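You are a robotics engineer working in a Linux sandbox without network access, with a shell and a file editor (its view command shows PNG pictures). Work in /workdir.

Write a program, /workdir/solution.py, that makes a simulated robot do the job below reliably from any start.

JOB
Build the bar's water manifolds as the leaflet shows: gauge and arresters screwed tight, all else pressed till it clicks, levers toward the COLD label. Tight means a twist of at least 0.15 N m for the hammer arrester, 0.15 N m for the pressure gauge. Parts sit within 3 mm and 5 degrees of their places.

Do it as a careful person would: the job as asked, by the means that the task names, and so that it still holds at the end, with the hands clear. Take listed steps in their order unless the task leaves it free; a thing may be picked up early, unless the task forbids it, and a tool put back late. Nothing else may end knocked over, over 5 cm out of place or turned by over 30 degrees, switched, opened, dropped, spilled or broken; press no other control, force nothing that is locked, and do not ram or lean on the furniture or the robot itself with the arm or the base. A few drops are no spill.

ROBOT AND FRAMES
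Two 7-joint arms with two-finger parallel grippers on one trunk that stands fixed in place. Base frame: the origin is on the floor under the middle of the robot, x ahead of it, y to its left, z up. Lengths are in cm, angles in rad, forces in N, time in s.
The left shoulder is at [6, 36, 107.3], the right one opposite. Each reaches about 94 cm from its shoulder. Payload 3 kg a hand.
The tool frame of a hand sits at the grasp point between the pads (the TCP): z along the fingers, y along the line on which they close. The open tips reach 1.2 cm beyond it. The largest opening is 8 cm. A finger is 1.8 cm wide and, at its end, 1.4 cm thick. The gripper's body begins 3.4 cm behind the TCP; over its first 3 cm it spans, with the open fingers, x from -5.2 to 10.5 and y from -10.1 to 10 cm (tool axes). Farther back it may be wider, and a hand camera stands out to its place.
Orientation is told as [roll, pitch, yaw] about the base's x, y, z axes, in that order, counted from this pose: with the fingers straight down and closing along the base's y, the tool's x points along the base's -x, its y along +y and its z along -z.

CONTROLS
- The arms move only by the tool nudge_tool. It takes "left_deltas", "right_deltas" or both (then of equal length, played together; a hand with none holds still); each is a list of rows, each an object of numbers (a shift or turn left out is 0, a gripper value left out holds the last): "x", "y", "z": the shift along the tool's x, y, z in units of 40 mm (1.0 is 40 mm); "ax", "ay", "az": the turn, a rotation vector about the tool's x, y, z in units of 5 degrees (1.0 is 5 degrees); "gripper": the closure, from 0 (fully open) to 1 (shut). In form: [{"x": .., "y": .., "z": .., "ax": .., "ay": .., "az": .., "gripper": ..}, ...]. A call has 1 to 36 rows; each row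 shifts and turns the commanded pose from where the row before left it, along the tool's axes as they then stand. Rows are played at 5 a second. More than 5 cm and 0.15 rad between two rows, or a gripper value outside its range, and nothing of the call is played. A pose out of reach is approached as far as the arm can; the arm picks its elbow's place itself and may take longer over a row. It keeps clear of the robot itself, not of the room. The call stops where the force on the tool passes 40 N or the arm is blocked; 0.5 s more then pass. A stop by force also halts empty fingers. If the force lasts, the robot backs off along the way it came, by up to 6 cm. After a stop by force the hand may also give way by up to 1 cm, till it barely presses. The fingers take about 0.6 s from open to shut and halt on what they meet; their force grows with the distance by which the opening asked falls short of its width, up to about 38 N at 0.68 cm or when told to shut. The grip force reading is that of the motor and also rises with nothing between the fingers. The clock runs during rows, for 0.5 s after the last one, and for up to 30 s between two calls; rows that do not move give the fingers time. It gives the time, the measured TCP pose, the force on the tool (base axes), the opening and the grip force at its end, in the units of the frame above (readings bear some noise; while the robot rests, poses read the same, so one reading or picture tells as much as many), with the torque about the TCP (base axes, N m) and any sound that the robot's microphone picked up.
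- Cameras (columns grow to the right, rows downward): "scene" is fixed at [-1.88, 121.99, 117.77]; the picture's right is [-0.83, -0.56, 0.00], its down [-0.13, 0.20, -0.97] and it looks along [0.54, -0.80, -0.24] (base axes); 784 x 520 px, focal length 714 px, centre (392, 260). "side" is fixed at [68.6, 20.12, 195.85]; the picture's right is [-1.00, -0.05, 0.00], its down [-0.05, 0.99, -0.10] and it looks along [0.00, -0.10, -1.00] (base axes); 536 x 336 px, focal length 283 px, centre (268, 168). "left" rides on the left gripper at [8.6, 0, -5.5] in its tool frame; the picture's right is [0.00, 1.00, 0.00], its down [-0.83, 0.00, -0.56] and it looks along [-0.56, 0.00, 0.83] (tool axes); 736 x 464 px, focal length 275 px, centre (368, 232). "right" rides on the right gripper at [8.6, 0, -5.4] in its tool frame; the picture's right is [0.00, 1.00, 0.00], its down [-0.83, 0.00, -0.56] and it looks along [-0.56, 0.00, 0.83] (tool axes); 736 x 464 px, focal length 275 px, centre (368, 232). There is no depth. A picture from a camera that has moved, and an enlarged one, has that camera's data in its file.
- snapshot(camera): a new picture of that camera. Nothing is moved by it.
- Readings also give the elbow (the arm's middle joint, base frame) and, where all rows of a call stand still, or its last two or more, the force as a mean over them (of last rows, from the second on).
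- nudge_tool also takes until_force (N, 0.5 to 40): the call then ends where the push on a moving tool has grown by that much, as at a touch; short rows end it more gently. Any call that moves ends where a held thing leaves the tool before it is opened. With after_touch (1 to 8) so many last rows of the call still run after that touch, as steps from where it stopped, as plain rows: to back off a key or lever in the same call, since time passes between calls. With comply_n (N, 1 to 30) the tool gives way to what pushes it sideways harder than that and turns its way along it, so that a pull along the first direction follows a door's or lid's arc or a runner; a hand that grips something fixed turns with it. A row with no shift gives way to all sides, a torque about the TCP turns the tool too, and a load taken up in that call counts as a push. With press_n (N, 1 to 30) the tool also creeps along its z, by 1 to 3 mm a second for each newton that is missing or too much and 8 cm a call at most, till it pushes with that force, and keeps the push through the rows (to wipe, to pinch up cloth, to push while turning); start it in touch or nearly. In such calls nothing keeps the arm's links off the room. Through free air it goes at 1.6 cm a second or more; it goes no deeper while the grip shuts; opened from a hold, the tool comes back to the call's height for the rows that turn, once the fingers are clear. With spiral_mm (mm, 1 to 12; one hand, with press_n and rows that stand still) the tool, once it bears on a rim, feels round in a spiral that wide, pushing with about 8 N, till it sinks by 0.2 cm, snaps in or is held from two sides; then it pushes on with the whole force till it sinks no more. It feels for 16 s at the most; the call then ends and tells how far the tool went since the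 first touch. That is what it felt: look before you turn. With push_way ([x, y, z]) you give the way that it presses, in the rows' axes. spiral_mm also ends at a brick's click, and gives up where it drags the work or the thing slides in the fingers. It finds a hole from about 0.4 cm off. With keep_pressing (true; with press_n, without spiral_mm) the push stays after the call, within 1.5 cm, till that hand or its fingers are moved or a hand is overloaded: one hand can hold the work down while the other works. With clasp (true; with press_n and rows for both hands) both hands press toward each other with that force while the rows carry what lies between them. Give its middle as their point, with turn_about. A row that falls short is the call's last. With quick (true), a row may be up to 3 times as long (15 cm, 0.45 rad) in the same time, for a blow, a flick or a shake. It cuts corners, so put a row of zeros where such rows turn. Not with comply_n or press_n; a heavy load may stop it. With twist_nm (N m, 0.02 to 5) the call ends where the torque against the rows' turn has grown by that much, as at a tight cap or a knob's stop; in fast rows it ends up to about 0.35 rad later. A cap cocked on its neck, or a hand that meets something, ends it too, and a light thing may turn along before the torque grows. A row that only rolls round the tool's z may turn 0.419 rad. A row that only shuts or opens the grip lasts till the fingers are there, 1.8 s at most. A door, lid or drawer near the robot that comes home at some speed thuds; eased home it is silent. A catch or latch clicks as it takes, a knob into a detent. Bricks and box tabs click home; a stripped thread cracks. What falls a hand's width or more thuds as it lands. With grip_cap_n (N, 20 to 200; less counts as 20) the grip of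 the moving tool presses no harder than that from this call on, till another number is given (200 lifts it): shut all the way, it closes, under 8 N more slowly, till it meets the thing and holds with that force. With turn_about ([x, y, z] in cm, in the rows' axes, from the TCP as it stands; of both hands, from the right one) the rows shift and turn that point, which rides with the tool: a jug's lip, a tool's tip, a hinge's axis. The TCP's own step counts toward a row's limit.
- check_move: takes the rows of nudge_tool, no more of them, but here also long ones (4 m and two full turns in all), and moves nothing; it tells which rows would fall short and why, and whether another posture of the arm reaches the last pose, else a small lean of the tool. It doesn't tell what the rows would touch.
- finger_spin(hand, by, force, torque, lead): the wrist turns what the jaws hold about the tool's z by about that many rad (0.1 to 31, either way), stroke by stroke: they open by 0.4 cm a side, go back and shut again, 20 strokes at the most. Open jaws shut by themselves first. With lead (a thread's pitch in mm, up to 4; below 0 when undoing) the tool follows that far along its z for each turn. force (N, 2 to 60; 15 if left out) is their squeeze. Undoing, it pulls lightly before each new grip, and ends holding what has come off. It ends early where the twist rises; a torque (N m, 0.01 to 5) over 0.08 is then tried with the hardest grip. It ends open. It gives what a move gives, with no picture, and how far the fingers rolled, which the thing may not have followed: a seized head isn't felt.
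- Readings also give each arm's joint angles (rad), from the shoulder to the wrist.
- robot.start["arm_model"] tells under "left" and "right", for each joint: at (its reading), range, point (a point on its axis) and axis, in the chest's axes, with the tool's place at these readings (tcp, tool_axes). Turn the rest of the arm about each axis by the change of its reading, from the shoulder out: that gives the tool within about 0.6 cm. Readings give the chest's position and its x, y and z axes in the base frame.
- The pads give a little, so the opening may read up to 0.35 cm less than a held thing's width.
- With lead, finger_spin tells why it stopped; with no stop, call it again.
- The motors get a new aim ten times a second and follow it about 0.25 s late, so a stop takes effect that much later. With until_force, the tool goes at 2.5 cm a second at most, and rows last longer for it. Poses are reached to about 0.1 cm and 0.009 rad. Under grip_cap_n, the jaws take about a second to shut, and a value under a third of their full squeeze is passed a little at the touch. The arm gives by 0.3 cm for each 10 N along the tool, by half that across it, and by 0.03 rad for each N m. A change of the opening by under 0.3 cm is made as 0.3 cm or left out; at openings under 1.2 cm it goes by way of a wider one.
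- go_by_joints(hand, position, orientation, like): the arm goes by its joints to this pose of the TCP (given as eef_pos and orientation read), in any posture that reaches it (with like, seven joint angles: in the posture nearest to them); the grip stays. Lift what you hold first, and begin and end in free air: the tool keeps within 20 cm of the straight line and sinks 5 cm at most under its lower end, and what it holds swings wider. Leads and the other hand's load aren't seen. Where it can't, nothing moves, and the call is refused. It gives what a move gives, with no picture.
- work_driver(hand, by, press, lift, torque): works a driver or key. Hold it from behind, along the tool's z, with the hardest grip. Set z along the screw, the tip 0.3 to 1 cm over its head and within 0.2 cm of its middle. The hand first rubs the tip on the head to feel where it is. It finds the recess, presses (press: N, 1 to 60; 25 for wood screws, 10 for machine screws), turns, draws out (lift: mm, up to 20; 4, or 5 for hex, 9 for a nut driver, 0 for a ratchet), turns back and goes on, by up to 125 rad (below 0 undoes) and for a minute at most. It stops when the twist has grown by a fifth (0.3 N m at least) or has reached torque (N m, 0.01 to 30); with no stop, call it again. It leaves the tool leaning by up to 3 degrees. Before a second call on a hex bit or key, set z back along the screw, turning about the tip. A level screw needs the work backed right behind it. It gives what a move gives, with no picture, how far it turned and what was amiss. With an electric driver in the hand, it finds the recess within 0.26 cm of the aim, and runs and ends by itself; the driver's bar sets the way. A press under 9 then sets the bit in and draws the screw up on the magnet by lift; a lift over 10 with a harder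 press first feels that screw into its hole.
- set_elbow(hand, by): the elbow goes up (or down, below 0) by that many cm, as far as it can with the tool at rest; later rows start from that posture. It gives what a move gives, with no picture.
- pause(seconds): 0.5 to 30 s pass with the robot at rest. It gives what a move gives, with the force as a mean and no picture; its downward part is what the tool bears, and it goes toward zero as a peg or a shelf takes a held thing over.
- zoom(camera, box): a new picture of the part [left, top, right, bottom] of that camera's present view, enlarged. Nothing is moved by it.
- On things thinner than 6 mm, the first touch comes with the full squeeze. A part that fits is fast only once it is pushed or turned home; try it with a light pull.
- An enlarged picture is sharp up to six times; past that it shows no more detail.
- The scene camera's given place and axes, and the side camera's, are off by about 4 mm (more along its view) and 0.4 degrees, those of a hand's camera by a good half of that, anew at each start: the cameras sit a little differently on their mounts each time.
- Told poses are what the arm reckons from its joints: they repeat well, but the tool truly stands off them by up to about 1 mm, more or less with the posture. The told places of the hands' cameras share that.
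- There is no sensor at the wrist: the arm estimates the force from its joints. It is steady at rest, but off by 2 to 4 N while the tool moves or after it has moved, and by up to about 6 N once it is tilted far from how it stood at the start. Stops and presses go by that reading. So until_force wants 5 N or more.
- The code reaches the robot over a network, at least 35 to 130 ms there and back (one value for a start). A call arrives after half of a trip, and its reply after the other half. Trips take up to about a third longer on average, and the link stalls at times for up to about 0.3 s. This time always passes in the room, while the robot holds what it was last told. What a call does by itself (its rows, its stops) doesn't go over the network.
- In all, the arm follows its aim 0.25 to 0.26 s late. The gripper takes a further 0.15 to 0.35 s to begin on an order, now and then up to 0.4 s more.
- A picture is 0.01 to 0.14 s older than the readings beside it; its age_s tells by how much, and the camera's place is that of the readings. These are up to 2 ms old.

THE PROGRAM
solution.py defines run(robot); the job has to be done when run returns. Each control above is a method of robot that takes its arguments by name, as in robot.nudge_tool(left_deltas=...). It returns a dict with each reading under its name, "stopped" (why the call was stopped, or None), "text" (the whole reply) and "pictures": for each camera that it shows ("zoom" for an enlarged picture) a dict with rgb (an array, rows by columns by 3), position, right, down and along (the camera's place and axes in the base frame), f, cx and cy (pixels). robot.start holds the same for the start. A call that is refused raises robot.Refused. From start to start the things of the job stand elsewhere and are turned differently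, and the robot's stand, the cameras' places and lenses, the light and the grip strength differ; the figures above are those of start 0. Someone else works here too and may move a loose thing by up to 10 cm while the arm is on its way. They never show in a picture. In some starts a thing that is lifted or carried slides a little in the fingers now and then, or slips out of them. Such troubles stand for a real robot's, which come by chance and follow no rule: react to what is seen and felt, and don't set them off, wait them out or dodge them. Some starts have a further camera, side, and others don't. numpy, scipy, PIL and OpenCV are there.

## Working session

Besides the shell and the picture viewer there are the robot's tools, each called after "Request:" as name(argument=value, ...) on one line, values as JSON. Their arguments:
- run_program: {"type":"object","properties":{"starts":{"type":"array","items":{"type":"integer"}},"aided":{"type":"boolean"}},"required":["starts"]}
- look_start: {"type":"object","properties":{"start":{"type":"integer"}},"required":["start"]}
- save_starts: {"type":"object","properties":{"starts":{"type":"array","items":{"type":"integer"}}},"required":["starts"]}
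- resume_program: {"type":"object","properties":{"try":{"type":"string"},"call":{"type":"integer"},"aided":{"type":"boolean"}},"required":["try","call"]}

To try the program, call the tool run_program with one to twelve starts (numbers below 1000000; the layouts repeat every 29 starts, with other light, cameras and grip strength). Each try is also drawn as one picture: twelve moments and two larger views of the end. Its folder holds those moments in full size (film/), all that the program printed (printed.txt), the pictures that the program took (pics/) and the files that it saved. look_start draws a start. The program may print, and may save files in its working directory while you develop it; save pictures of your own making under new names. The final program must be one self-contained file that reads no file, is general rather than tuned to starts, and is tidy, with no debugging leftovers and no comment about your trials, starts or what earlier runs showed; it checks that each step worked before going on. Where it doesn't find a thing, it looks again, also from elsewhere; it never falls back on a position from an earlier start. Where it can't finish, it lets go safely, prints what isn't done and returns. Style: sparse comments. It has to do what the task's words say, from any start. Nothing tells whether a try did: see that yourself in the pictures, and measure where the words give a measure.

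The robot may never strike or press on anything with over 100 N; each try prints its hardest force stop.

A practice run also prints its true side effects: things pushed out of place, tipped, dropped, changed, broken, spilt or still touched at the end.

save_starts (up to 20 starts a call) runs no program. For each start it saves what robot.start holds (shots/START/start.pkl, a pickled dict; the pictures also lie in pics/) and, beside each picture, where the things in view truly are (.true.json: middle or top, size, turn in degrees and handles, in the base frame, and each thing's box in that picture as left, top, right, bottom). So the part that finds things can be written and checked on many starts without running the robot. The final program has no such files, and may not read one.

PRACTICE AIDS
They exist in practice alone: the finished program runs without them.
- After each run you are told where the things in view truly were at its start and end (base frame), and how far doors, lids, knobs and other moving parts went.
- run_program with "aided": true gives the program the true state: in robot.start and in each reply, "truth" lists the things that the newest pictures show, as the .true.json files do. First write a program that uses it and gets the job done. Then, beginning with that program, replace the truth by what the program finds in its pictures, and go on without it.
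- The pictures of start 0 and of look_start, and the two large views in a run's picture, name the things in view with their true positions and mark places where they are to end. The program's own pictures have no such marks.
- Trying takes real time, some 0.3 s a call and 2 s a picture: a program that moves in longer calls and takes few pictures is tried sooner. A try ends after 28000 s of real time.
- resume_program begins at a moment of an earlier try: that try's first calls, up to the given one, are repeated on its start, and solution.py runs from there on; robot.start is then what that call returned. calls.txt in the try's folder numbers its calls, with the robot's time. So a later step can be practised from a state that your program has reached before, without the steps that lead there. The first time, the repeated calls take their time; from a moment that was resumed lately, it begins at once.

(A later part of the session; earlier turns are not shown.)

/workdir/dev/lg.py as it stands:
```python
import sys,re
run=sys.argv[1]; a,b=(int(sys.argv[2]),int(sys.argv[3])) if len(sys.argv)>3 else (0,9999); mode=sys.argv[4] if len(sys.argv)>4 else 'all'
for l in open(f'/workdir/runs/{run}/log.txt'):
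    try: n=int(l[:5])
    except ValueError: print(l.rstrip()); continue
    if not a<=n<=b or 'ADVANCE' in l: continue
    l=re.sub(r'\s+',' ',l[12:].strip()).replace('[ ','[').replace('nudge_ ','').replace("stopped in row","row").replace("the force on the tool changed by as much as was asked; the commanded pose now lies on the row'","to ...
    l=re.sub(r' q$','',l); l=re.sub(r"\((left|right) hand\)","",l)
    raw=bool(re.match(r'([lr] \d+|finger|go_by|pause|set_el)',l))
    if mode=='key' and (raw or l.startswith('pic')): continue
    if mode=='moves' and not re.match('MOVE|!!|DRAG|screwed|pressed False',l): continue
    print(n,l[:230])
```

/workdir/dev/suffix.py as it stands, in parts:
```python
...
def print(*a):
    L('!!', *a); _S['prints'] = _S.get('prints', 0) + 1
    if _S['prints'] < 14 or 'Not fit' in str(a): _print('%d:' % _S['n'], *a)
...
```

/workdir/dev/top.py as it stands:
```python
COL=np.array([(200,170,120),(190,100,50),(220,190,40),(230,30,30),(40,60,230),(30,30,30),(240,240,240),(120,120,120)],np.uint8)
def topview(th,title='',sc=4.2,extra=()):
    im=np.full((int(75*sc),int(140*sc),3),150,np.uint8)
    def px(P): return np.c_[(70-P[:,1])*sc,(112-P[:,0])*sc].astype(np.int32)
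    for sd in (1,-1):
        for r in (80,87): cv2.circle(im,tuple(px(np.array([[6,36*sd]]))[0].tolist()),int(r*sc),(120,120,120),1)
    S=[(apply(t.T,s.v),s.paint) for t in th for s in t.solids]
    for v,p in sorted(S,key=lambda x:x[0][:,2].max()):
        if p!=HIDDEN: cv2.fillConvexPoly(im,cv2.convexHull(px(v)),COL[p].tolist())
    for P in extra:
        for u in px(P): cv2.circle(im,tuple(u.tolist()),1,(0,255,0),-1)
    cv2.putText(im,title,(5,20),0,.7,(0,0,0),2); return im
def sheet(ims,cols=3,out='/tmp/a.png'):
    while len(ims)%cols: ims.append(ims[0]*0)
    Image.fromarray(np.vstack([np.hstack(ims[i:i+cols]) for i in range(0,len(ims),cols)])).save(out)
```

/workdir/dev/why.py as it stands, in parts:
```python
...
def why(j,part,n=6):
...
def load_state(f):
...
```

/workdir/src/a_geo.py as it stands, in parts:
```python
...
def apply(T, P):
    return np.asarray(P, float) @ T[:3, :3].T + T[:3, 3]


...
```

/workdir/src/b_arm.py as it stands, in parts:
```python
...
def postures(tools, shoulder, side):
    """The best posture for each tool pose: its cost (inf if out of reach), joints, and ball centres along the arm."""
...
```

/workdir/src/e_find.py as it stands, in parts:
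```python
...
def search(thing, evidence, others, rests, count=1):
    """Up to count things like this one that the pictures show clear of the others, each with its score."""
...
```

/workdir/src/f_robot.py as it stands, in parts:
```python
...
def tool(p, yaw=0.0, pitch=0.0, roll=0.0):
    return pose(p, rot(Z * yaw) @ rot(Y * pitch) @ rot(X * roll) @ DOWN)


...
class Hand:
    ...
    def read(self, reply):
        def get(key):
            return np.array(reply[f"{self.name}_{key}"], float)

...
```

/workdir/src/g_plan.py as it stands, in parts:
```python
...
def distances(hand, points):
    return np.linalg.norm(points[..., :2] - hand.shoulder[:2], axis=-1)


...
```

```bash
cd /workdir; python dev/lg.py 025_start9 333 360 all | cut -c1-200; cat runs/025_start9/printed.txt | tail -5; python dev/lg.py 025_start9 158 170 all | cut -c1-200; python dev/lg.py 023_start4 103 115 all | cut -c1-200
```

```text
333 r 1 [59.7, -9.6, 88.91] F [0.2, -1.5, -0.3] w 2.54
334 r 4 {uf: 10} [60.25, -9.41, 88.81] F [-0.4, -1.0, 0.6] w 2.54
335 r 14 {uf: 6} [60.26, -9.41, 88.41] F [0.7, -1.6, 0.7] w 2.54 q [0.44 0.41 -0.01 2.02 0.23 0.7 1.46] STOP row 6 : touchs line, as far along as t
335 lower: height 1.51
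336 r 1 [60.26, -9.41, 88.97] F [0.7, 0.3, 0.0] w 2.54
337 r 4 {uf: 10} [60.07, -10.07, 88.73] F [0.3, -1.1, 1.1] w 2.54
338 r 14 {uf: 6} [60.03, -10.0, 87.78] F [0.2, 0.0, 1.9] w 2.54 q [0.43 0.41 -0.01 2.04 0.23 0.68 1.45] STOP row 8 : touchs line, as far along as t
338 lower: height 0.95
338 entered: height 0.90 off [-0. -0.37]
339 finger r 0 {'by': 31, 'force': 25, 'torque': 0.3, 'lead': 1.75} [60.08, -10.02, 87.43] F [1.1, -0.5, 3.6] w 0.0 q HEARD thud, thud, thud {'fingers rolled': 0.0, 'strokes': 0} STOP the grip shut on
339 !! the arrester did not get tight
340 r 12 [55.79, -31.46, 83.5] F [0.4, -0.3, 2.0] w 0.0 q [-0.22 0.31 0.3 2.38 -0.51 0.49 -1.31]
340 !! the arrester slipped out of the right hand
341 r 10 [52.26, -38.26, 91.68] F [2.2, 1.0, -0.4] w 7.96 q [-0.35 0.01 0.3 2.51 -0.01 0.62 -1.09]
342 pic 53 right
343 r 14 [49.52, -28.29, 91.66] F [0.8, -0.1, 0.2] w 7.96 q [-0.24 -0.05 0.42 2.58 0.04 0.6 0.67]
344 pic 54 right
344 locate arrester [] LOST [55.88 -31.94 77.94] moved [0. 0. 0.] 0.0 TRUE [11.92 23.64 6.4 ] tilt 0/0
345 r 12 [36.15, -65.95, 108.21] F [-0.6, -0.1, 2.4] w 7.96 q [-0.54 -0.39 -0.22 2.44 -0.1 1.08 -0.7 ]
346 l 31 [53.77, -30.65, 93.0] F [-0.8, 0.1, 0.3] w 8.0 q [0.59 0.91 0.54 1.3 -0.99 0.7 -2.14]
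347 pic 55 left
348 l 23 [52.11, -25.77, 91.76] F [0.8, 0.4, 1.4] w 8.0 q [0.73 0.93 0.33 1.08 -0.29 1.18 0. ]
349 pic 56 left
349 locate arrester [] LOST [55.88 -31.94 77.94] moved [0. 0. 0.] 0.0 TRUE [11.92 23.64 6.4 ] tilt 0/0
350 l 25 [36.09, 66.03, 107.46] F [0.3, -0.6, 1.1] w 8.0 q [-0.33 -0.41 -0.42 2.45 -0.19 1.07 -0.64]
351 r 11 [62.1, -39.87, 104.03] F [-0.7, 0.4, 1.5] w 7.96 q [-0.21 0.23 0.16 1.81 -0.05 1.37 -0.03]
352 pic 57 right
353 r 8 [54.93, -14.07, 104.08] F [-0.9, -1.9, 1.5] w 7.96
354 pic 58 right
355 r 28 [80.07, -16.04, 103.98] F [1.0, 1.0, 1.4] w 7.96 q [-0.18 0.56 0.55 1.6 -0.71 0.63 -2.42]
356 pic 59 right
357 r 9 [81.7, -46.1, 103.82] F [1.6, 2.5, 0.7] w 7.96 q [-0.71 0.58 0.66 1.66 -0.47 0.52 -3.01]
358 pic 60 right
358 locate arrester [] LOST [55.88 -31.94 77.94] moved [0. 0. 0.] 0.0 TRUE [11.92 23.64 6.4 ] tilt 0/0
359 r 27 [35.76, -66.02, 108.05] F [2.0, 0.0, 2.5] w 7.96 q [-1.33 -0.44 0.5 2.44 0.23 1.1 -0.97]
360 l 11 [61.98, 40.15, 104.09] F [-0.1, 0.3, 1.4] w 8.0 q [-0.02 0.22 -0.06 1.82 -0.01 1.36 -0.07]
514: the arrester is nowhere to be seen
545: the arrester is nowhere to be seen
573: the arrester is nowhere to be seen
904: Not fitted: 1 x arrester, 3 x cold valve, 3 x cold stub, 3 x hot valve, 3 x hot stub
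calls 904 clock 2358 real 1697 cpu 140
158 r 10 [55.63, -26.15, 85.52] F [0.8, 2.6, 0.1] w 8.0 q [-0.46 0.32 0.62 2.37 -0.35 0.54 -1.66]
159 pic 35 right
159 locate arrester [0.73] [56.09 -26.1 77.93] moved [0.25 -0.01 0. ] 0.0 TRUE [-0.09 0.1 0. ] tilt 0/0
160 r 4 [55.9, -26.08, 84.56] F [0.5, 0.6, 1.7] w 3.99
161 r 9 {uf: 9} [56.05, -26.12, 80.68] F [0.2, -0.2, 0.7] w 3.99 q [-0.39 0.46 0.53 2.33 -0.52 0.47 -1.52]
162 r 1 [56.03, -26.13, 80.68] F [0.4, -0.3, 0.8] w 2.54
163 r 4 [56.03, -26.08, 84.07] F [1.5, 1.4, 0.7] w 0.0 q STOP row 4 : the held thing left the tool; the commanded pose is now the measured one
163 !! the arrester slipped out of the right hand
164 r 1 [56.04, -26.08, 84.05] F [1.5, 1.4, 0.6] w 1.49
165 r 3 [56.09, -26.16, 88.1] F [0.2, 1.7, -1.0] w 1.49
166 r 6 [62.35, -29.61, 91.65] F [1.4, 1.4, -0.5] w 8.0
167 pic 36 right
168 r 18 [49.61, -29.77, 91.6] F [1.1, 0.4, 0.0] w 8.0 q [-0.47 -0.06 0.62 2.59 0.06 0.6 -0.42]
169 pic 37 right
169 locate arrester [1.16, 0.33, 0.47] [61.98 -25.85 75.28] moved [1.97 0.36 1.27] 90.5 TRUE [-0.04 0.16 0.02] tilt 90/90
169 MOVE right gauge [56.67 -34.89 76.25] -> [57.37 15.13 80.4 ] lean 0>0 skew 0 cost 0.0
170 r 7 [56.53, -34.83, 81.9] F [0.4, 0.9, 1.9] w 8.0
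103 pic 25 right
103 locate arrester [0.99] [49.83 -14.33 75.28] moved [-0.04 -0.07 0. ] 0.1 TRUE [0.24 -0.02 0.02] tilt 90/90
104 r 4 [48.65, -16.87, 79.64] F [-0.5, 1.8, 2.7] w 3.98
105 r 9 {uf: 9} [48.69, -16.72, 75.7] F [-0.1, 0.1, 2.8] w 3.98 q [0.4 0.48 0.12 2.39 1.48 0.13 -2.08]
106 r 1 [48.71, -16.72, 75.68] F [0.0, -0.2, 2.7] w 2.5
107 r 4 [48.71, -16.74, 79.18] F [-0.3, 0.7, -2.2] w 2.5
108 r 24 [49.68, 6.94, 90.69] F [-0.4, -1.7, 2.0] w 0.0 q [1.27 0.52 -0.27 1.98 -1.21 1.08 -0.55] HEARD thud, thud STOP row 19 : the held thing left the tool; the commanded pose is now the measured on
108 !! the arrester slipped out of the right hand
109 r 1 [49.66, 6.98, 90.68] F [-0.7, -2.1, 2.8] w 1.5
110 r 3 [49.65, 6.95, 94.66] F [-2.1, -1.1, 0.7] w 1.5
111 r 23 [35.87, -65.98, 108.13] F [0.5, 1.3, 0.3] w 7.97 q [0.46 -0.86 -1.04 2.39 -0.73 1.35 -0.18]
112 l 31 [56.0, 3.7, 91.73] F [-1.2, -0.3, 0.2] w 8.0 q [0.96 0.36 -0.41 2.04 0.2 0.78 -3.22]
113 pic 26 left
114 l 14 [53.55, 13.55, 91.7] F [0.3, -0.7, -0.7] w 8.0 q [1.17 0.22 -0.73 2.3 0.23 0.69 -1.81]
115 pic 27 left
115 locate arrester [1.18, 0.52] [57.52 11.45 75.28] moved [5.42 6.29 0.99] 77.8 TRUE [-0.02 -0.02 0.02] tilt 90/90
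115 MOVE left arrester [57.52 11.45 75.28] -> [61.22 36.78 75.28] lean 13>13 skew 0 cost 7.3
```

```bash
cd /workdir; grep -H -E "has been moved|not where it was" runs/02[1-6]_*/log.txt | sed 's/runs\///; s/\/log.txt//' | cut -c1-110; echo; python dev/lg.py 026_start14 30 40 all | cut -c1-180;  python dev/lg.py 026_start14 108 120 all | cut -c1-220
```

```text
022_start1: 402 1207.9 !! the cold stub has been moved
022_start1: 434 1268.5 !! the hot stub has been moved
022_start1: 452 1306.9 !! the hot stub has been moved
022_start1: 454 1310.5 !! the hot stub has been moved
022_start1: 485 1375.8 !! the hot stub has been moved
022_start1: 487 1382.5 !! the hot stub has been moved
022_start1: 524 1466.6 !! the hot stub has been moved
022_start10: 158  565.5 !! the arrester has been moved
022_start10: 472 1307.0 !! the hot stub has been moved
022_start10: 488 1337.6 !! the cold stub has been moved
022_start10: 516 1396.5 !! the cold stub has been moved
022_start15: 123  377.6 !! the arrester has been moved
022_start2: 115  377.4 !! the arrester has been moved
022_start2: 117  380.1 !! the arrester has been moved
022_start2: 172  599.6 !! the arrester is not where it was
022_start2: 214  677.5 !! the arrester has been moved
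022_start2: 449 1256.7 !! the cold stub has been moved
023_start5: 274  949.0 !! the cold valve has been moved
023_start5: 276  956.4 !! the cold valve has been moved
023_start5: 278  959.9 !! the cold valve has been moved
023_start5: 310 1027.2 !! the hot valve has been moved
025_start7: 164  493.7 !! the gauge has been moved
025_start7: 180  643.6 !! the arrester has been moved
025_start7: 182  650.1 !! the arrester has been moved
025_start7: 184  657.5 !! the arrester is not where it was
025_start7: 190  669.1 !! the arrester is not where it was
026_start0: 174  477.0 !! the arrester has been moved
026_start22:  33   87.9 !! the hot manifold has been moved
026_start8:  72  167.3 !! the arrester has been moved

30 l 18 [67.31, 0.88, 89.32] F [-0.4, -0.3, -0.4] w 8.0 q [0.6 0.68 -0.1 1.54 0.09 0.92 1.51]
31 pic 14 left
31 find gauge [0.91, 0.6, 0.36, 0.42] [[58.5, -21.8, 76.2]]
31 find arrester [1.14, 1.07, 0.45, 0.4, 0.51] [[82.7, -16.5, 75.3], [93.0, -29.7, 75.3]]
31 find cold valve [1.02, 1.03, 1.04, 0.63, 0.46, 0.51] [[69.1, 53.8, 75.2], [85.5, 8.8, 75.2], [69.5, 34.7, 75.2]]
31 find hot valve [1.07, 1.04, 1.06, 0.54, 0.46, 0.49] [[85.5, 18.3, 75.2], [65.7, 28.4, 75.2], [59.4, 51.3, 75.2]]
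31 mounts [(array([0.27, -0.04, -0.1 ]), array([0.09, -0.14, -0.23])), (array([-0.02, -0.19, 0.02]), array([0.2 , -0.13, -0.02]))]
31 MOVE right arrester [82.69 -16.5 75.28] -> [55.09 -37.09 75.28] lean 13>13 skew 0 cost 8.3
32 l 20 [36.06, 66.03, 108.17] F [-0.2, 0.6, 0.4] w 8.0 q [0.04 -0.53 -0.74 2.43 -0.38 1.15 -0.47]
33 r 23 [82.64, -15.7, 82.59] F [-0.6, -0.4, 0.2] w 8.0 q [2.86 -1.59 -1.66 1. -1.77 1.48 -0.89]
34 pic 15 right
34 locate arrester [1.35] [82.63 -16.53 75.28] moved [-0.03 -0.04 0. ] 0.5 TRUE [10.17 -13.19 0.02] tilt 90/90
35 r 4 [82.39, -15.67, 81.48] F [-0.6, 0.3, 0.1] w 4.0
36 r 12 {uf: 9} [82.33, -15.71, 79.01] F [-0.2, -0.8, 1.4] w 4.0 q [2.86 -1.71 -1.57 0.99 -1.92 1.5 -0.89]
37 r 1 [82.34, -15.71, 79.02] F [-0.2, -0.7, 1.3] w 0.0
37 !! the fingers did not close on the arrester as they should
38 r 1 [82.34, -15.71, 79.01] F [-0.2, -0.8, 1.2] w 1.5
39 r 3 [82.38, -15.79, 82.97] F [-0.5, -1.3, -1.7] w 1.5
39 MOVE right arrester [82.63 -16.53 75.28] -> [66.93 -42.02 75.28] lean 8>8 skew 0 cost 9.3
40 r 11 [70.24, -27.03, 109.99] F [-0.3, 0.3, -0.3] w 1.5 q [2.28 -1.24 -1.32 1.64 -1.44 1.8 -0.81]
108 r 4 [55.94, -38.03, 82.85] F [-0.4, 0.3, -6.8] w 1.58
109 r 31 [66.07, 5.09, 83.35] F [-0.5, 0.1, -4.2] w 1.58 q [0.2 0.93 0.54 1.4 -0.53 0.95 -2.27]
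110 pic 26 right
110 in hand 0.75x457 [-0.01 0.01 -0.04] [0.17 -0.23 0.19] TRUE [-0.11 0.02 -0. ] tilt 0/0
110 locate board [1.27] [70.08 5.05 74.93] moved [-0.04 0.07 0. ] 0.4 TRUE [-0.19 -0.04 0.05] tilt 0/0
111 r 5 {uf: 10} [65.99, 5.0, 82.36] F [-0.1, 0.1, -2.1] w 1.58
112 r 10 {uf: 6} [65.99, 5.03, 81.32] F [-1.5, -0.3, -2.2] w 1.58 q [0.21 0.97 0.52 1.39 -0.54 0.93 -2.27] STOP row 9 : touchs line, as far along as t
112 lower: height 0.21
112 entered: height 0.21 off [-0.13 -0.02]
113 r 5 {'press_n': 16, 'push_way': [-0.0, -0.0, 1.0]} [66.01, 5.08, 81.3] F [-5.7, -3.4, 11.8] w 1.58
114 r 5 {'press_n': 22, 'push_way': [-0.0, -0.0, 1.0]} [66.01, 5.08, 81.21] F [-9.6, -4.3, 16.2] w 1.58 q HEARD snap
114 pressed True height 0.10
115 r 1 [66.02, 5.08, 81.23] F [-1.1, 0.3, 0.6] w 3.08
116 r 3 [65.97, 5.02, 84.14] F [0.0, -0.2, -1.2] w 3.08
116 MOVE left hot manifold [85.6 38.91 75.8 ] -> [78.45 36.77 75.8 ] lean 12>12 skew 0 cost 8.3
117 r 29 [35.9, -65.84, 108.46] F [0.4, -0.5, -0.4] w 7.97 q [-0.83 -0.39 0.04 2.44 0.01 1.09 -0.79]
117 !! it found no way there; nothing moved
117 !! Not fitted: 2 x arrester, 1 x gauge, 3 x cold valve, 3 x cold stub, 1 x hot manifold, 3 x hot valve, 3 x hot stub
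```

```bash
cd /workdir; python dev/lg.py 026_start21 148 158 all | cut -c1-180; echo ...; python dev/lg.py 026_start21 219 226 all | cut -c1-180; echo ...; python dev/lg.py 026_start21 356 382 all | cut -c1-180
```

```text
148 r 9 {uf: 9} [55.91, -22.05, 76.88] F [-1.5, 0.6, 0.1] w 6.0 q [0.83 0.58 -0.48 2.26 0.65 0.43 -0.71]
149 r 1 [55.9, -22.05, 76.88] F [-1.6, 0.5, 0.2] w 4.56
150 r 4 [55.92, -22.06, 80.34] F [-1.5, 0.9, -0.2] w 4.56
151 r 15 [52.1, 20.03, 86.1] F [-1.8, -0.1, -0.3] w 4.56 q [1.25 0.86 -0.49 1.42 0.45 0.97 0.23]
152 pic 35 right
152 in hand 0.50x107 0.47x133 0.51x137 0.37x107 [0.57 -0.05 -0.83] [-0.09 -10.1 -0.04] TRUE none
152 locate board [1.09] [57.86 8.13 76.13] moved [-0.08 0.03 0. ] 0.1 TRUE [0.17 0.05 0.05] tilt 0/0
153 r 3 [52.36, 20.12, 85.25] F [-2.3, 0.2, -0.6] w 4.56
154 pic 36 right
154 in hand 0.40x137 0.49x107 0.47x109 0.33x124 0.58x104 0.52x107 0.12x152 0.09x106 [0.05 -0.02 -0. ] [-0.04 0.4 -0.08] TRUE none
154 locate board [1.15] [57.86 8.11 76.13] moved [0. -0.02 0. ] 0.0 TRUE [0.17 0.07 0.05] tilt 0/0
154 !! the gauge sits askew in the fingers
155 r 14 [58.38, -17.65, 79.16] F [-0.6, 0.7, -1.4] w 4.56 q [0.9 0.64 -0.55 2.05 0.38 0.73 -0.67]
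156 pic 37 right
156 in hand 0.40x136 0.45x128 0.46x130 0.43x127 0.73x104 [-0.52 0.01 0.94] [-0.06 9.41 0.08] TRUE none
157 r 3 [58.04, -18.09, 79.98] F [-1.1, 0.8, -1.4] w 4.56
158 pic 38 right
158 in hand 0.53x105 0.56x105 0.55x105 0.48x104 [-0. 0.01 0. ] [-0.14 0.13 0.09] TRUE none
...
219 r 1 [62.02, -37.83, 80.62] F [-1.6, 0.1, 1.4] w 2.55
220 r 4 [62.02, -37.84, 84.11] F [-0.2, -0.3, -0.2] w 2.55
221 r 15 [63.68, -2.79, 89.83] F [-0.5, 0.8, -0.2] w 2.55 q [0.81 0.57 -0.32 1.75 0.23 0.85 1.27]
222 pic 48 right
222 in hand 0.46x113 0.47x120 0.44x127 0.46x122 0.49x112 0.45x118 0.49x125 0.54x121 0.52x110 0.51x118 0.57x126 0.53x117 0.39x113 0.17x121 0.49x122 0.18x122 [0.26 -0.04 -0.05] [0.3 
222 locate board [1.14] [57.43 7.96 76.71] moved [-0.05 -0.1 0. ] 0.1 TRUE [0.09 -0.02 0.05] tilt 0/0
223 r 2 [63.81, -2.98, 89.77] F [-0.8, 1.6, -1.4] w 2.55
224 pic 49 right
224 in hand 0.44x109 0.47x115 0.45x120 0.49x116 0.46x108 0.45x115 0.42x123 0.51x115 0.39x111 0.45x116 0.35x124 0.37x117 0.34x116 0.33x121 0.39x121 0.42x120 0.13x97 0.23x101 0.16x10
224 locate board [1.13] [57.42 7.94 76.71] moved [-0.01 -0.02 0. ] 0.0 TRUE [0.1 -0. 0.05] tilt 0/0
224 !! the arrester sits askew in the fingers
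225 r 12 [62.13, -26.1, 83.43] F [-1.1, 1.1, -0.1] w 2.55 q [0.51 0.48 -0.34 2.11 0.36 0.64 0.68]
226 pic 50 right
226 in hand 0.47x115 0.44x120 0.41x125 0.45x121 0.42x112 0.47x121 0.45x126 0.47x121 0.38x111 0.32x121 0.34x127 0.44x124 0.43x119 0.38x127 0.44x129 0.41x129 0.26x100 0.27x99 0.28x11
...
356 l 1 [57.9, 40.3, 79.4] F [-1.8, -0.4, 3.1] w 2.49
357 l 4 [57.87, 40.29, 82.8] F [-0.9, -1.2, 0.8] w 2.49
358 l 22 [54.02, 7.8, 89.48] F [-1.3, -0.2, 1.0] w 2.49 q [0.69 0.29 -0.16 2.19 0.09 0.67 0.1 ]
359 pic 70 left
359 in hand 0.83x132 [0.02 -0.03 0.01] [0. -0.05 1.25] TRUE [0. 0.05 -0.04] tilt 0/0
359 locate board [1.18] [57.83 7.8 77.6 ] moved [0.03 0.02 0. ] 0.1 TRUE [-0.01 0.04 0.05] tilt 0/0
360 l 5 {uf: 10} [54.02, 7.77, 88.23] F [-2.4, 0.7, 0.7] w 2.49
361 l 17 {uf: 6} [54.01, 7.77, 87.68] F [-1.9, -0.8, 1.1] w 2.49 q [0.69 0.32 -0.16 2.2 0.09 0.63 0.12] STOP row 6 : touchs line, as far along as th
361 lower: height 1.87
362 l 3 {'press_n': 9, 'spiral_mm': 4, 'push_way': [-0.0, -0.0, 1.0]} [54.02, 7.75, 86.43] F [-0.8, -2.4, 2.3] w 2.49 q {'the left tool went since the first touch': [0.01, -0.03, -
362 entered: height 0.62 off [0.03 -0. ]
363 l 5 {'press_n': 16, 'push_way': [-0.0, -0.0, 1.0]} [54.04, 7.72, 86.32] F [-5.4, 1.4, 15.6] w 2.49
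364 l 5 {'press_n': 22, 'push_way': [-0.01, -0.01, 1.0]} [54.08, 7.73, 86.26] F [-7.7, 2.2, 22.2] w 2.49
365 l 5 {'press_n': 28, 'push_way': [-0.01, -0.01, 1.0]} [54.11, 7.73, 86.22] F [-9.0, 2.0, 26.3] w 2.49
365 ON TOP
366 l 1 [54.1, 7.74, 86.22] F [-2.4, -0.9, 3.3] w 3.99
367 l 5 [53.99, 7.71, 88.57] F [-2.3, 1.0, 3.2] w 3.99
368 l 1 [54.0, 7.7, 88.57] F [-2.2, 1.1, 3.1] w 0.0
369 l 15 [54.21, 7.67, 88.14] F [-1.1, -0.4, 3.9] w 0.0 q [0.68 0.32 -0.15 2.18 0.07 0.65 0.13] STOP row 13 : the force on the tool passed its limit at 43 N (the readings are from 
370 l 2 [54.17, 7.76, 89.68] F [-2.1, -0.8, 2.0] w 0.0
371 l 1 [54.17, 7.76, 89.68] F [-2.0, -0.7, 1.7] w 3.99
372 l 8 {uf: 9} [53.99, 7.76, 86.23] F [-0.8, -1.6, 3.5] w 3.99
373 l 1 [53.99, 7.77, 86.25] F [-0.5, -1.7, 3.8] w 2.49
374 l 14 {uf: 14} [53.86, 7.84, 86.22] F [-3.0, 1.7, 3.1] w 2.49 q [0.67 0.35 -0.14 2.2 0.09 0.59 0.12] STOP row 4 : touchs line, as far along as th
374 !! the cold valve did not click, but it holds fast
374 ON TOP
375 l 1 [53.96, 7.71, 86.24] F [-1.0, 1.0, 2.1] w 3.99
376 l 5 [53.9, 7.83, 89.76] F [-0.3, -0.7, 1.6] w 3.99
377 l 1 [53.9, 7.83, 89.76] F [-0.3, -0.6, 1.5] w 0.0
378 l 21 [53.98, 7.85, 87.72] F [-2.4, -1.8, 5.1] w 0.99 q [0.67 0.32 -0.13 2.2 0.07 0.63 0.13] HEARD snap STOP row 21 : the force on the tool passed its limit at 61 N (the reading
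379 l 2 [53.84, 7.8, 89.73] F [-2.6, -1.9, 0.5] w 0.0
379 pressed True height 3.92
380 l 1 [53.84, 7.8, 89.71] F [-2.7, -1.7, 0.9] w 1.5
381 l 3 [53.87, 7.91, 93.71] F [-0.8, -0.6, 1.6] w 1.5
381 MOVE left hot valve [69.18 53.83 75.18] -> [60.07 36.26 77.05] lean 42>48 skew 0 cost 3.8
382 l 20 [69.9, 57.09, 80.58] F [-2.3, -0.4, -1.2] w 8.01 q [-0.28 1.06 -0.32 1.15 0.83 1.55 0.62]
```

```bash
cd /workdir; python dev/ov.py 026_start21:152 026_start21:156 026_start21:222 026_start21:224; grep -E "^ ?(369|378)" runs/026_start21/calls.txt | cut -c1-600; grep -E "^ +(369|378) " runs/026_start21/log.txt | cut -c150-400; cat runs/026_start21/printed.txt | cut -c1-200
```

```text
026_start21:152 [ 0.57 -0.05 -0.83] [ -0.09 -10.1   -0.04]
026_start21:156 [-0.52  0.01  0.94] [-0.06  9.41  0.08]
026_start21:222 [ 0.26 -0.04 -0.05] [ 0.3  -3.47 -0.12]
026_start21:224 [ 0.02 -0.01  0.  ] [-0.    0.    0.47]
369 1074.2 s nudge_tool
378 1089.9 s nudge_tool
(left hand): the force on the tool passed its limit at 43 N (the readings are from after the stop); the commanded pose is now the me
 in row 21 (left hand): the force on the tool passed its limit at 61 N (the readings are from after the stop); the commanded pose is now the me
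62: the cold manifold has to go the other way round
154: the gauge sits askew in the fingers
224: the arrester sits askew in the fingers
374: the cold valve did not click, but it holds fast
559: Both manifolds are built.
calls 559 clock 1439 real 1361 cpu 57
```

View /tmp/a.png

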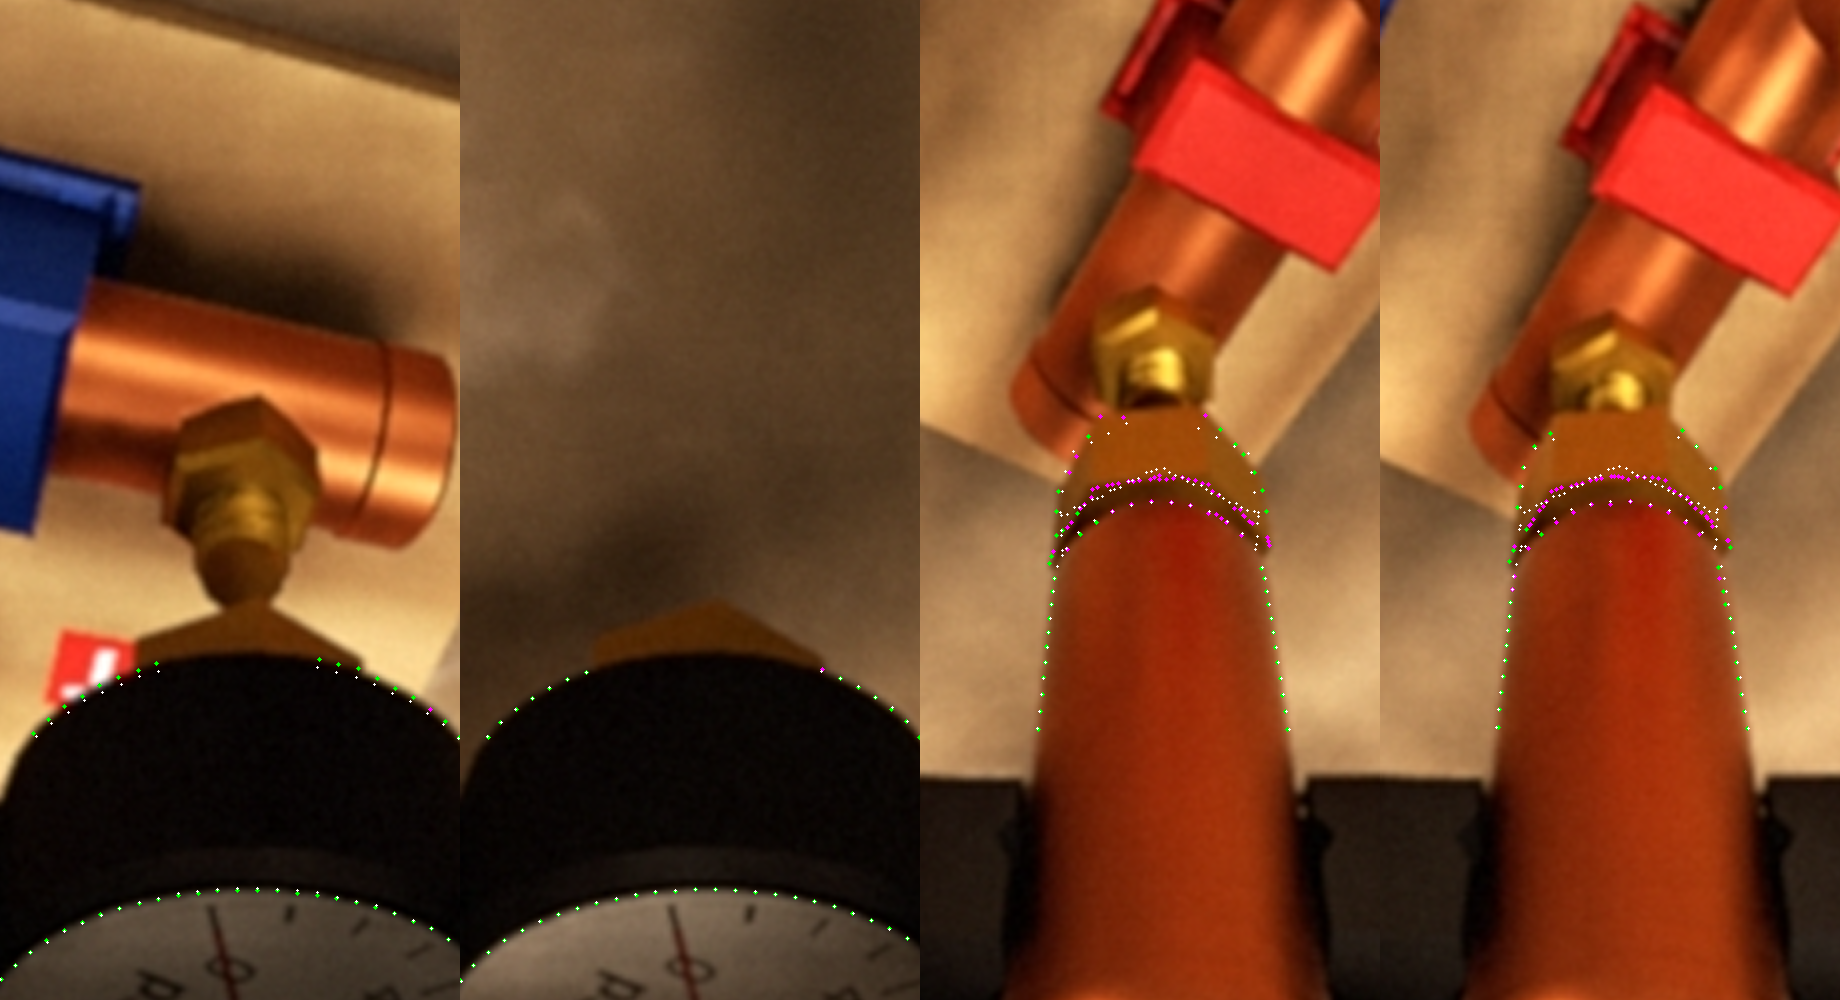

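```bash
cd /workdir; python - <<'E'
import glob,re,numpy as np
for f in sorted(glob.glob('runs/02[356]_*/log.txt')):
    last={}; ev=[]
    for l in open(f):
        m=re.search(r'(nudge_|go_by_) ([lr]) (\d+).*?\[([^\]]*)\] F.* q \[([^\]]*)\]',l)
        if m:
            q=np.array(m[5].split(),float); w=abs(q[0])+abs(q[2])
            if w>2.6 and last.get(m[2],(0,))[0]<=2.6: ev.append('%s %s from %s q%s to [%s] q%s'%(l[:4],m[2],last[m[2]][1],last[m[2]][2][:3],m[4],q[:3]))
            last[m[2]]=(w,m[4],q)
    print(f[5:-8],len(ev)); [print('    ',e) for e in ev[:3]]
E
```

```text
023_start4 0
023_start5 1
      424 l from 61.09, 11.15, 87.0 q[-0.58  0.86  1.1 ] to [35.84, 65.85, 107.97] q[-2.59  0.99  2.07]
023_start6 1
       74 l from 66.1, 29.55, 75.74 q[ 0.26  0.71 -0.05] to [53.32, -13.69, 82.67] q[ 1.81  1.15 -0.98]
023_start7 1
       87 l from 81.35, 27.0, 75.79 q[ 0.14  1.19 -0.22] to [55.33, -15.68, 82.53] q[ 1.88  1.4  -1.12]
025_start20 2
      127 r from 36.08, -65.98, 108.09 q[-1.58 -0.51  0.72] to [66.16, -43.99, 85.63] q[-2.4  -0.75  2.21]
      190 l from 36.14, 66.03, 108.16 q[ 0.23 -0.63 -0.9 ] to [65.8, 56.04, 84.36] q[ 1.88 -1.   -2.05]
025_start5 1
      107 r from 35.86, -66.12, 107.85 q[ 0.11 -0.56 -0.81] to [62.71, -35.53, 80.77] q[ 2.28 -0.69 -2.39]
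025_start7 4
      100 l from 81.34, 26.91, 75.81 q[ 0.15  1.19 -0.24] to [55.58, -17.79, 82.72] q[ 1.85  1.41 -1.12]
      146 r from 35.78, -65.99, 107.86 q[ 0.34 -0.73 -0.98] to [60.12, -49.74, 85.53] q[ 1.85 -0.72 -2.09]
      294 r from 36.07, -65.96, 108.29 q[-0.73 -0.38 -0.05] to [46.69, 31.53, 80.71] q[-1.61 -1.21  2.52]
025_start9 22
      387 r from 81.74, -46.14, 103.98 q[-1.01  0.84  1.12] to [35.65, -65.92, 107.99] q[-2.69  0.86  2.11]
      403 l from 36.0, 65.99, 107.87 q[-1.28 -0.43  0.46] to [53.56, -30.59, 92.85] q[-1.75 -0.92  2.57]
      456 r from 35.85, -66.14, 107.92 q[-1.7  -0.56  0.81] to [52.23, -38.29, 91.65] q[-1.64 -0.28  1.62]
026_start0 13
      219 l from 82.22, 46.06, 104.14 q[-0.94  0.78  1.02] to [36.14, 66.01, 108.03] q[-2.69  0.84  2.1 ]
      255 r from 82.06, -46.19, 103.97 q[-0.97  0.8   1.05] to [36.14, -66.25, 108.35] q[-2.68  0.84  2.1 ]
      264 l from 82.23, 46.09, 104.05 q[-1.02  0.91  1.19] to [36.22, 66.04, 108.13] q[-2.67  0.85  2.1 ]
026_start12 1
      201 r from 35.94, -65.92, 108.1 q[-1.71 -0.58  0.83] to [44.08, 21.67, 80.72] q[-1.07 -1.36  2.05]
026_start14 2
       33 r from 35.91, -66.09, 107.8 q[ 0.42 -0.8  -1.02] to [82.64, -15.7, 82.59] q[ 2.86 -1.59 -1.66]
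       81 l from 54.23, -3.83, 78.52 q[ 1.3   0.76 -0.56] to [36.14, 65.99, 108.06] q[ 1.65  0.48 -2.5 ]
026_start21 0
026_start22 0
026_start3 25
       33 r from 36.16, -66.17, 108.14 q[ 0.23 -0.63 -0.9 ] to [85.14, -7.34, 80.71] q[ 2.86 -1.57 -1.9 ]
       95 l from 81.96, 45.89, 103.9 q[-0.99  0.83  1.1 ] to [36.02, 66.0, 108.07] q[-2.69  0.84  2.1 ]
      122 l from 82.04, 45.9, 103.88 q[-0.93  0.76  0.99] to [35.96, 65.96, 107.83] q[-2.7   0.84  2.1 ]
026_start38 6
       75 r from 36.22, -66.03, 107.97 q[ 0.56 -0.99 -1.08] to [62.15, -40.01, 104.02] q[ 2.   -0.6  -1.84]
      273 r from 36.0, -66.04, 107.96 q[ 0.51 -0.91 -1.06] to [62.0, -39.94, 103.92] q[ 2.04 -0.52 -1.92]
      358 l from 81.85, 45.88, 104.01 q[-0.89  0.71  0.93] to [35.99, 65.96, 108.03] q[-1.8  -0.64  0.9 ]
026_start8 0
```

```bash
cd /workdir; python - <<'E'
import glob,re,numpy as np
n=0
for f in sorted(glob.glob('runs/02[2356]_*/log.txt')):
    kind=''
    for l in open(f):
        if 'MOVE' in l: kind=' '.join(l[12:].split('[')[0].split()[2:])+' '+l.split('lean')[1].split()[0]
        m=re.search(r'in hand (.*?) ?\[([^\]]*)\] \[([^\]]*)\] (.*)',l)
        if m:
            n+=1; p=np.array(m[2].split(),float); r=np.array(m[3].split(),float)
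            t=re.search(r'TRUE \[([^\]]*)\] tilt (\S+)/(\d+)',l); e=np.array(t[1].split(),float) if t else np.zeros(3)
            bad=t and np.linalg.norm(e)<4 and (np.linalg.norm(e)>.45 or abs(float(t[2])-float(t[3]))>3)
            if f[5:8]>='025' and (np.abs(p).max()>.3 or np.abs(r).max()>2.5 or bad) or np.abs(p).max()>.5 and f[5:8]<'025': print(f[5:-8],l[:4],kind,m[1][:9],p,r.round(0),m[4][:45])
print(n)
E
```

```text
022_start1   39 cold manifold 0>0  [1.06] [0. 0. 0.] [ 0.17 -0.06 -0.27] TRUE [-0.04 -0.07 -0.02] 
022_start1   52 hot manifold 42>48  [1.1] [-0.  0.  0.] [ 0.04 -0.13 -0.17] TRUE [-0.02 -0.07 -0.07] 
022_start1   64 hot manifold 0>0  [1.09] [ 0.  0. -0.] [ 0.06 -0.37  0.13] TRUE [ 0.05  0.   -0.02] 
022_start1   77 hot valve 36>54  [1.06] [ 0.  0. -0.] [-0.29 -0.54 -0.79] TRUE [-0.04 -0.09  0.07] 
022_start1  100 gauge 0>0  [1.04] [0. 0. 0.] [ 0.38 -0.38  0.13] TRUE none
022_start1  116 arrester 42>48  [1.05] [ 0.  0. -0.] [-0.26 -1.48  0.78] TRUE [ 8.68  9.15 -5.7 ] 
022_start1  129 arrester 0>0  [1.17] [-0.  0. -0.] [ 0.14 -1.13 -0.24] TRUE [ 12.04 -13.37 -12.2Traceback (most recent call last):
  File "<stdin>", line 9, in <module>
ValueError: could not convert string to float: '0.81,'
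```

```bash
cd /workdir; cat > dev/inhand.py <<'E'
import glob,re,sys,numpy as np
n=0
for f in sorted(glob.glob(f'/workdir/runs/{sys.argv[1]}/log.txt')):
    kind=''
    for l in open(f):
        if 'MOVE' in l: kind=' '.join(l[12:].split('[')[0].split()[2:])+' '+l.split('lean')[1].split()[0]
        m=re.search(r'in hand (.*?) ?\[([^\]]*)\] \[([^\]]*)\] (.*)',l)
        if m:
            n+=1; p=np.array(m[2].split(),float); r=np.array(m[3].split(),float)
            t=re.search(r'TRUE \[([^\]]*)\] tilt (\S+)/(\d+)',l); e=np.array(t[1].split(),float) if t else np.zeros(3)
            bad=t and np.linalg.norm(e)<4 and (np.linalg.norm(e)>.45 or abs(float(t[2])-float(t[3]))>3)
            if np.abs(p).max()>.3 or np.abs(r).max()>2.5 or bad: print(f.split('/')[-2],l[:4],kind,m[1][:9],p,r.round(0),m[4][:45])
print(n)
E
python dev/inhand.py '02[56]_*'
```

```text
025_start20  134 arrester 0>0 0.44x101  [-0.02  0.04  0.09] [ 0. -5.  0.] TRUE [ -8.51 -20.46 -11.5 ] tilt 90/5
025_start20  180 arrester 0>0 0.47x99 0 [ 0.31  0.01 -0.04] [-0. -4. -0.] TRUE [ 0.25  0.19 -0.09] tilt 0/4
025_start20  182 arrester 0>0 0.70x102 [ 0.  0. -0.] [0. 0. 0.] TRUE [ 0.23  0.17 -0.07] tilt 4/0
025_start5  114 arrester 30>60 0.57x37 0 [ 0.36  0.05 -0.3 ] [ 0. -1.  1.] TRUE [-0.12 -0.01 -0.25] tilt 1/1
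025_start9  242 arrester 0>0 0.60x104  [ 0.55  0.01 -0.07] [ 0. -8.  0.] TRUE [ 8.22  0.49 -2.82] tilt 0/8
026_start0   37 cold manifold 0>0 0.16x448  [-0.05 -0.02  2.17] [ 0. -0.  0.] TRUE [0.06 0.08 0.02] tilt 0/0
026_start0   47 cold manifold 0>0 0.44x464  [ 0.16  0.01 -0.39] [ 0. -1. -0.] TRUE [0.   0.02 0.05] tilt 1/1
026_start0  166 arrester 24>66 0.44x56 0 [0.45 0.03 0.28] [-0. 10.  2.] TRUE [-9.9   1.21 -6.17] tilt 90/11
026_start12   54 hot manifold 24>66 0.11x277  [0.05 0.   0.08] [-7.  4.  3.] TRUE [ 0.04  0.   -0.06] tilt 4/4
026_start12  222 cold valve 0>0 0.73x131 [ 0.04 -0.07  0.01] [ 0. -0. -3.] TRUE [0.08 0.02 0.02] tilt 0/1
026_start21   40 hot manifold 30>30 0.12x207  [-0.21 -0.03 -0.18] [ 6. 26.  1.] TRUE [ 0.01  0.01 -0.06] tilt 64/64
026_start21   42 hot manifold 30>30 0.18x281  [-0.11  0.02 -0.04] [ 7. 13.  0.] TRUE [0.1  0.02 0.01] tilt 77/77
026_start21  152 gauge 0>0 0.50x107  [ 0.57 -0.05 -0.83] [ -0. -10.  -0.] TRUE none
026_start21  156 gauge 0>0 0.40x136  [-0.52  0.01  0.94] [-0.  9.  0.] TRUE none
026_start21  222 arrester 0>0 0.46x113  [ 0.26 -0.04 -0.05] [ 0. -3. -0.] TRUE [ 0.18 -0.09 -0.11] tilt 0/4
026_start21  224 arrester 0>0 0.44x109  [ 0.02 -0.01  0.  ] [-0.  0.  0.] TRUE [ 0.16 -0.13 -0.13] tilt 4/0
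026_start21  226 arrester 0>0 0.47x115  [-0.04 -0.    0.01] [ 0. -0. -0.] TRUE [ 0.16 -0.07 -0.09] tilt 4/0
026_start22   68 cold manifold 24>66 0.22x432  [-0.01 -0.03 -0.01] [-1.  8.  0.] TRUE [ 0.07  0.05 -0.06] tilt 8/8
026_start38   41 arrester 48>42 0.58x114  [-0.32  0.01 -0.01] [-0.  0.  0.] TRUE [-0.07  0.   -0.05] tilt 1/1
233
```

```bash
cd /workdir; cat dev/lib.py; sed -n 1,30p dev/t_plan.py | cut -c1-200; ls runs/026_start22/*.pkl | xargs -n1 basename | tr '\n' ' '; python dev/lg.py 026_start22 0 100 moves; python dev/why.py runs/026_start22/state_87.pkl 2>&1 | tail -12
```

```text
import sys,glob,os,pickle,json,time
for _f in sorted(glob.glob('/workdir/src/*.py')):
    exec(compile(open(_f).read(),_f,'exec'))
from PIL import Image
np.set_printoptions(precision=2,suppress=True,linewidth=170)
def tl(p,yaw=0,pitch=0,roll=0): return pose(p,rot(Z*yaw*DEG)@rot(Y*pitch*DEG)@rot(X*roll*DEG)@DOWN)
_AM=pickle.load(open('/workdir/shots/0/start.pkl','rb'))['arm_model']
def fk(h,q):
    m=_AM[h]; T=np.eye(4); pts=[]
    for i in range(7):
        p=np.array(m['point'][i]); a=unit(np.array(m['axis'][i]))
        pts.append(apply(T,p)+[0,0,107.3])
        T=T@pose(p)@turn(a*(q[i]-m['at'][i]))@pose(-p)
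    return pose([0,0,107.3])@T@pose(m['tcp'],np.array(m['tool_axes']).T),np.array(pts)
exec(open('/workdir/dev/data.py').read())
class FH:
    def __init__(s,name): s.name=name; s.side=1 if name=='left' else -1; s.shoulder=np.add(_AM[name]['point'][0],[0,0,107.3])
hands=[FH('left'),FH('right')]
def world(s):
    f,m=pickle.load(open(f'/workdir/dev/found{s}.pkl','rb')); th=[]
    for k,T in f:
        if k=='full rack':
            th.append(Thing('rack',T)); th+=[Thing(('cold' if p==BLUE else 'hot')+' stub',T@at) for p,at in HOLES]
        else: th.append(Thing(k,T))
    return th
def area_of(th):
    P=np.vstack([apply(t.T,t.cloud[::5]) for t in th]); P=P[P[:,2]<BENCH+5]
    m=np.zeros(Ground.SHAPE,np.uint8); cv2.fillConvexPoly(m,cv2.convexHull(((P[:,:2]-Ground.LO)/Ground.CELL).astype(np.int32)[:,::-1].copy()),1); return m>0
def desc(m):
    g=m.goal@inv(m.held)
    return '%s %s lean %.0f>%.0f to %s cost %.1f'%(m.hand.name[0],m.part.kind,np.arccos(-m.grasp[2,2])/DEG,np.arccos(-g[2,2])/DEG,m.goal[:3,3].round(0),m.cost)
if __name__=='__main__':
  print({k:(len(v),sum(g.fits for g in v)) for k,v in GRIPS.items()})
  for s in map(int,sys.argv[1:]):
    th=world(s); area=area_of(th); board=th[1]
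    for p in th[2:]:
        if p.kind=='rack': continue
        t=time.time(); others=[x for x in th if x is not p]
        o=holds(p,hands,others); t1=time.time()
        r=Route(p,[board.T@S for S in SEATS[p.kind]],hands,others,area); t2=time.time()
        d=r.direct(o); t3=time.time(); u=r.upright(o); t4=time.time()
        print(p.kind,p.middle().round(0),len(o),len(r.last),[desc(m) for m in d],[desc(m) for m in u],'%.2f %.2f %.2f %.2f'%(t1-t,t2-t1,t3-t2,t4-t3))
end.pkl found.pkl meas.pkl state_31.pkl state_33.pkl state_46.pkl state_56.pkl state_74.pkl state_89.pkl state_91.pkl state_93.pkl 31 MOVE left hot manifold [90.62 41.4 75.8 ] -> [75.2 51.51 75.8 ] lean 24>24 skew 0 cost 8.5
33 !! the hot manifold has been moved
33 MOVE right arrester [92.66 -19.56 75.28] -> [66. -46. 74.] lean 48>42 skew 0 cost 9.4
46 MOVE left cold manifold [53.52 4.95 76.47] -> [61.96 3.27 75.8 ] lean 0>0 skew 0 cost 0.0
54 !! the cold manifold slipped out of the left hand
60 MOVE left cold manifold [52.44 5.36 75.8 ] -> [66. 32. 74.] lean 24>66 skew 0 cost 5.1
74 MOVE left cold manifold [66.06 31.97 76.47] -> [61.96 3.27 75.8 ] lean 0>0 skew 0 cost 0.2
89 !! no way to go on with cold manifold or hot manifold
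91 !! no way to go on with cold manifold or hot manifold
93 !! no way to go on with cold manifold or hot manifold
97 !! Not fitted: 2 x arrester, 1 x gauge, 3 x cold valve, 3 x cold stub, 1 x hot manifold, 3 x hot valve, 3 x hot stub
Traceback (most recent call last):
  File "/workdir/dev/why.py", line 30, in <module>
    j=SimJob(int(s)) if s.isdigit() else load_state(s); j.n=0
                                         ~~~~~~~~~~^^^
  File "/workdir/dev/why.py", line 19, in load_state
    st=pickle.load(open(f,'rb')); j=SimJob(0); j.n=0
                   ~~~~^^^^^^^^
FileNotFoundError: [Errno 2] No such file or directory: 'runs/026_start22/state_87.pkl'
```

```bash
cd /workdir; python dev/why.py runs/026_start22/state_89.pkl 2>&1 | tail -12; cat > /tmp/t.py <<'E'
import sys; sys.argv=sys.argv[:1]
exec(open('/workdir/dev/why.py').read().split("if __name__")[0])
j=load_state('/workdir/runs/026_start22/state_89.pkl')
p=[t for t in j.things if t.kind=='hot manifold'][0]; print(p.T); P=apply(p.T,p.cloud); print(distances(j.hands[0],P).min(), apply(p.T,[(-8.5,0,2.15),(15,0,2.15)]))
for g in [(60,64,108),(58,62,110),(36,66,108),(56,66,108)]:
    print(g,postures(tool(g)[None],j.hands[0].shoulder,1)[:2])
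E
python /tmp/t.py
```

```text
runs/026_start22/state_89.pkl []
  hot manifold [97.17 40.75 75.8 ] dist [91.3, 119.2] reachable grips 0
[[-0.63 -0.    0.78 97.24]
 [ 0.78 -0.    0.63 36.7 ]
 [ 0.    1.    0.   75.8 ]
 [ 0.    0.    0.    1.  ]]
83.40255962407365 [[104.24  31.42  75.8 ]
 [ 89.52  49.74  75.8 ]]
(60, 64, 108) (array([0.]), array([[-0.34,  0.18, -0.15,  1.82,  0.03,  1.15, -0.5 ]]))
(58, 62, 110) (array([0.]), array([[-0.71,  0.08,  0.25,  1.89, -0.02,  1.17, -0.45]]))
(36, 66, 108) (array([0.]), array([[-0.82, -0.38,  0.04,  2.45,  0.02,  1.08, -0.8 ]]))
(56, 66, 108) (array([0.]), array([[-0.45,  0.1 , -0.1 ,  1.92,  0.01,  1.12, -0.55]]))
```

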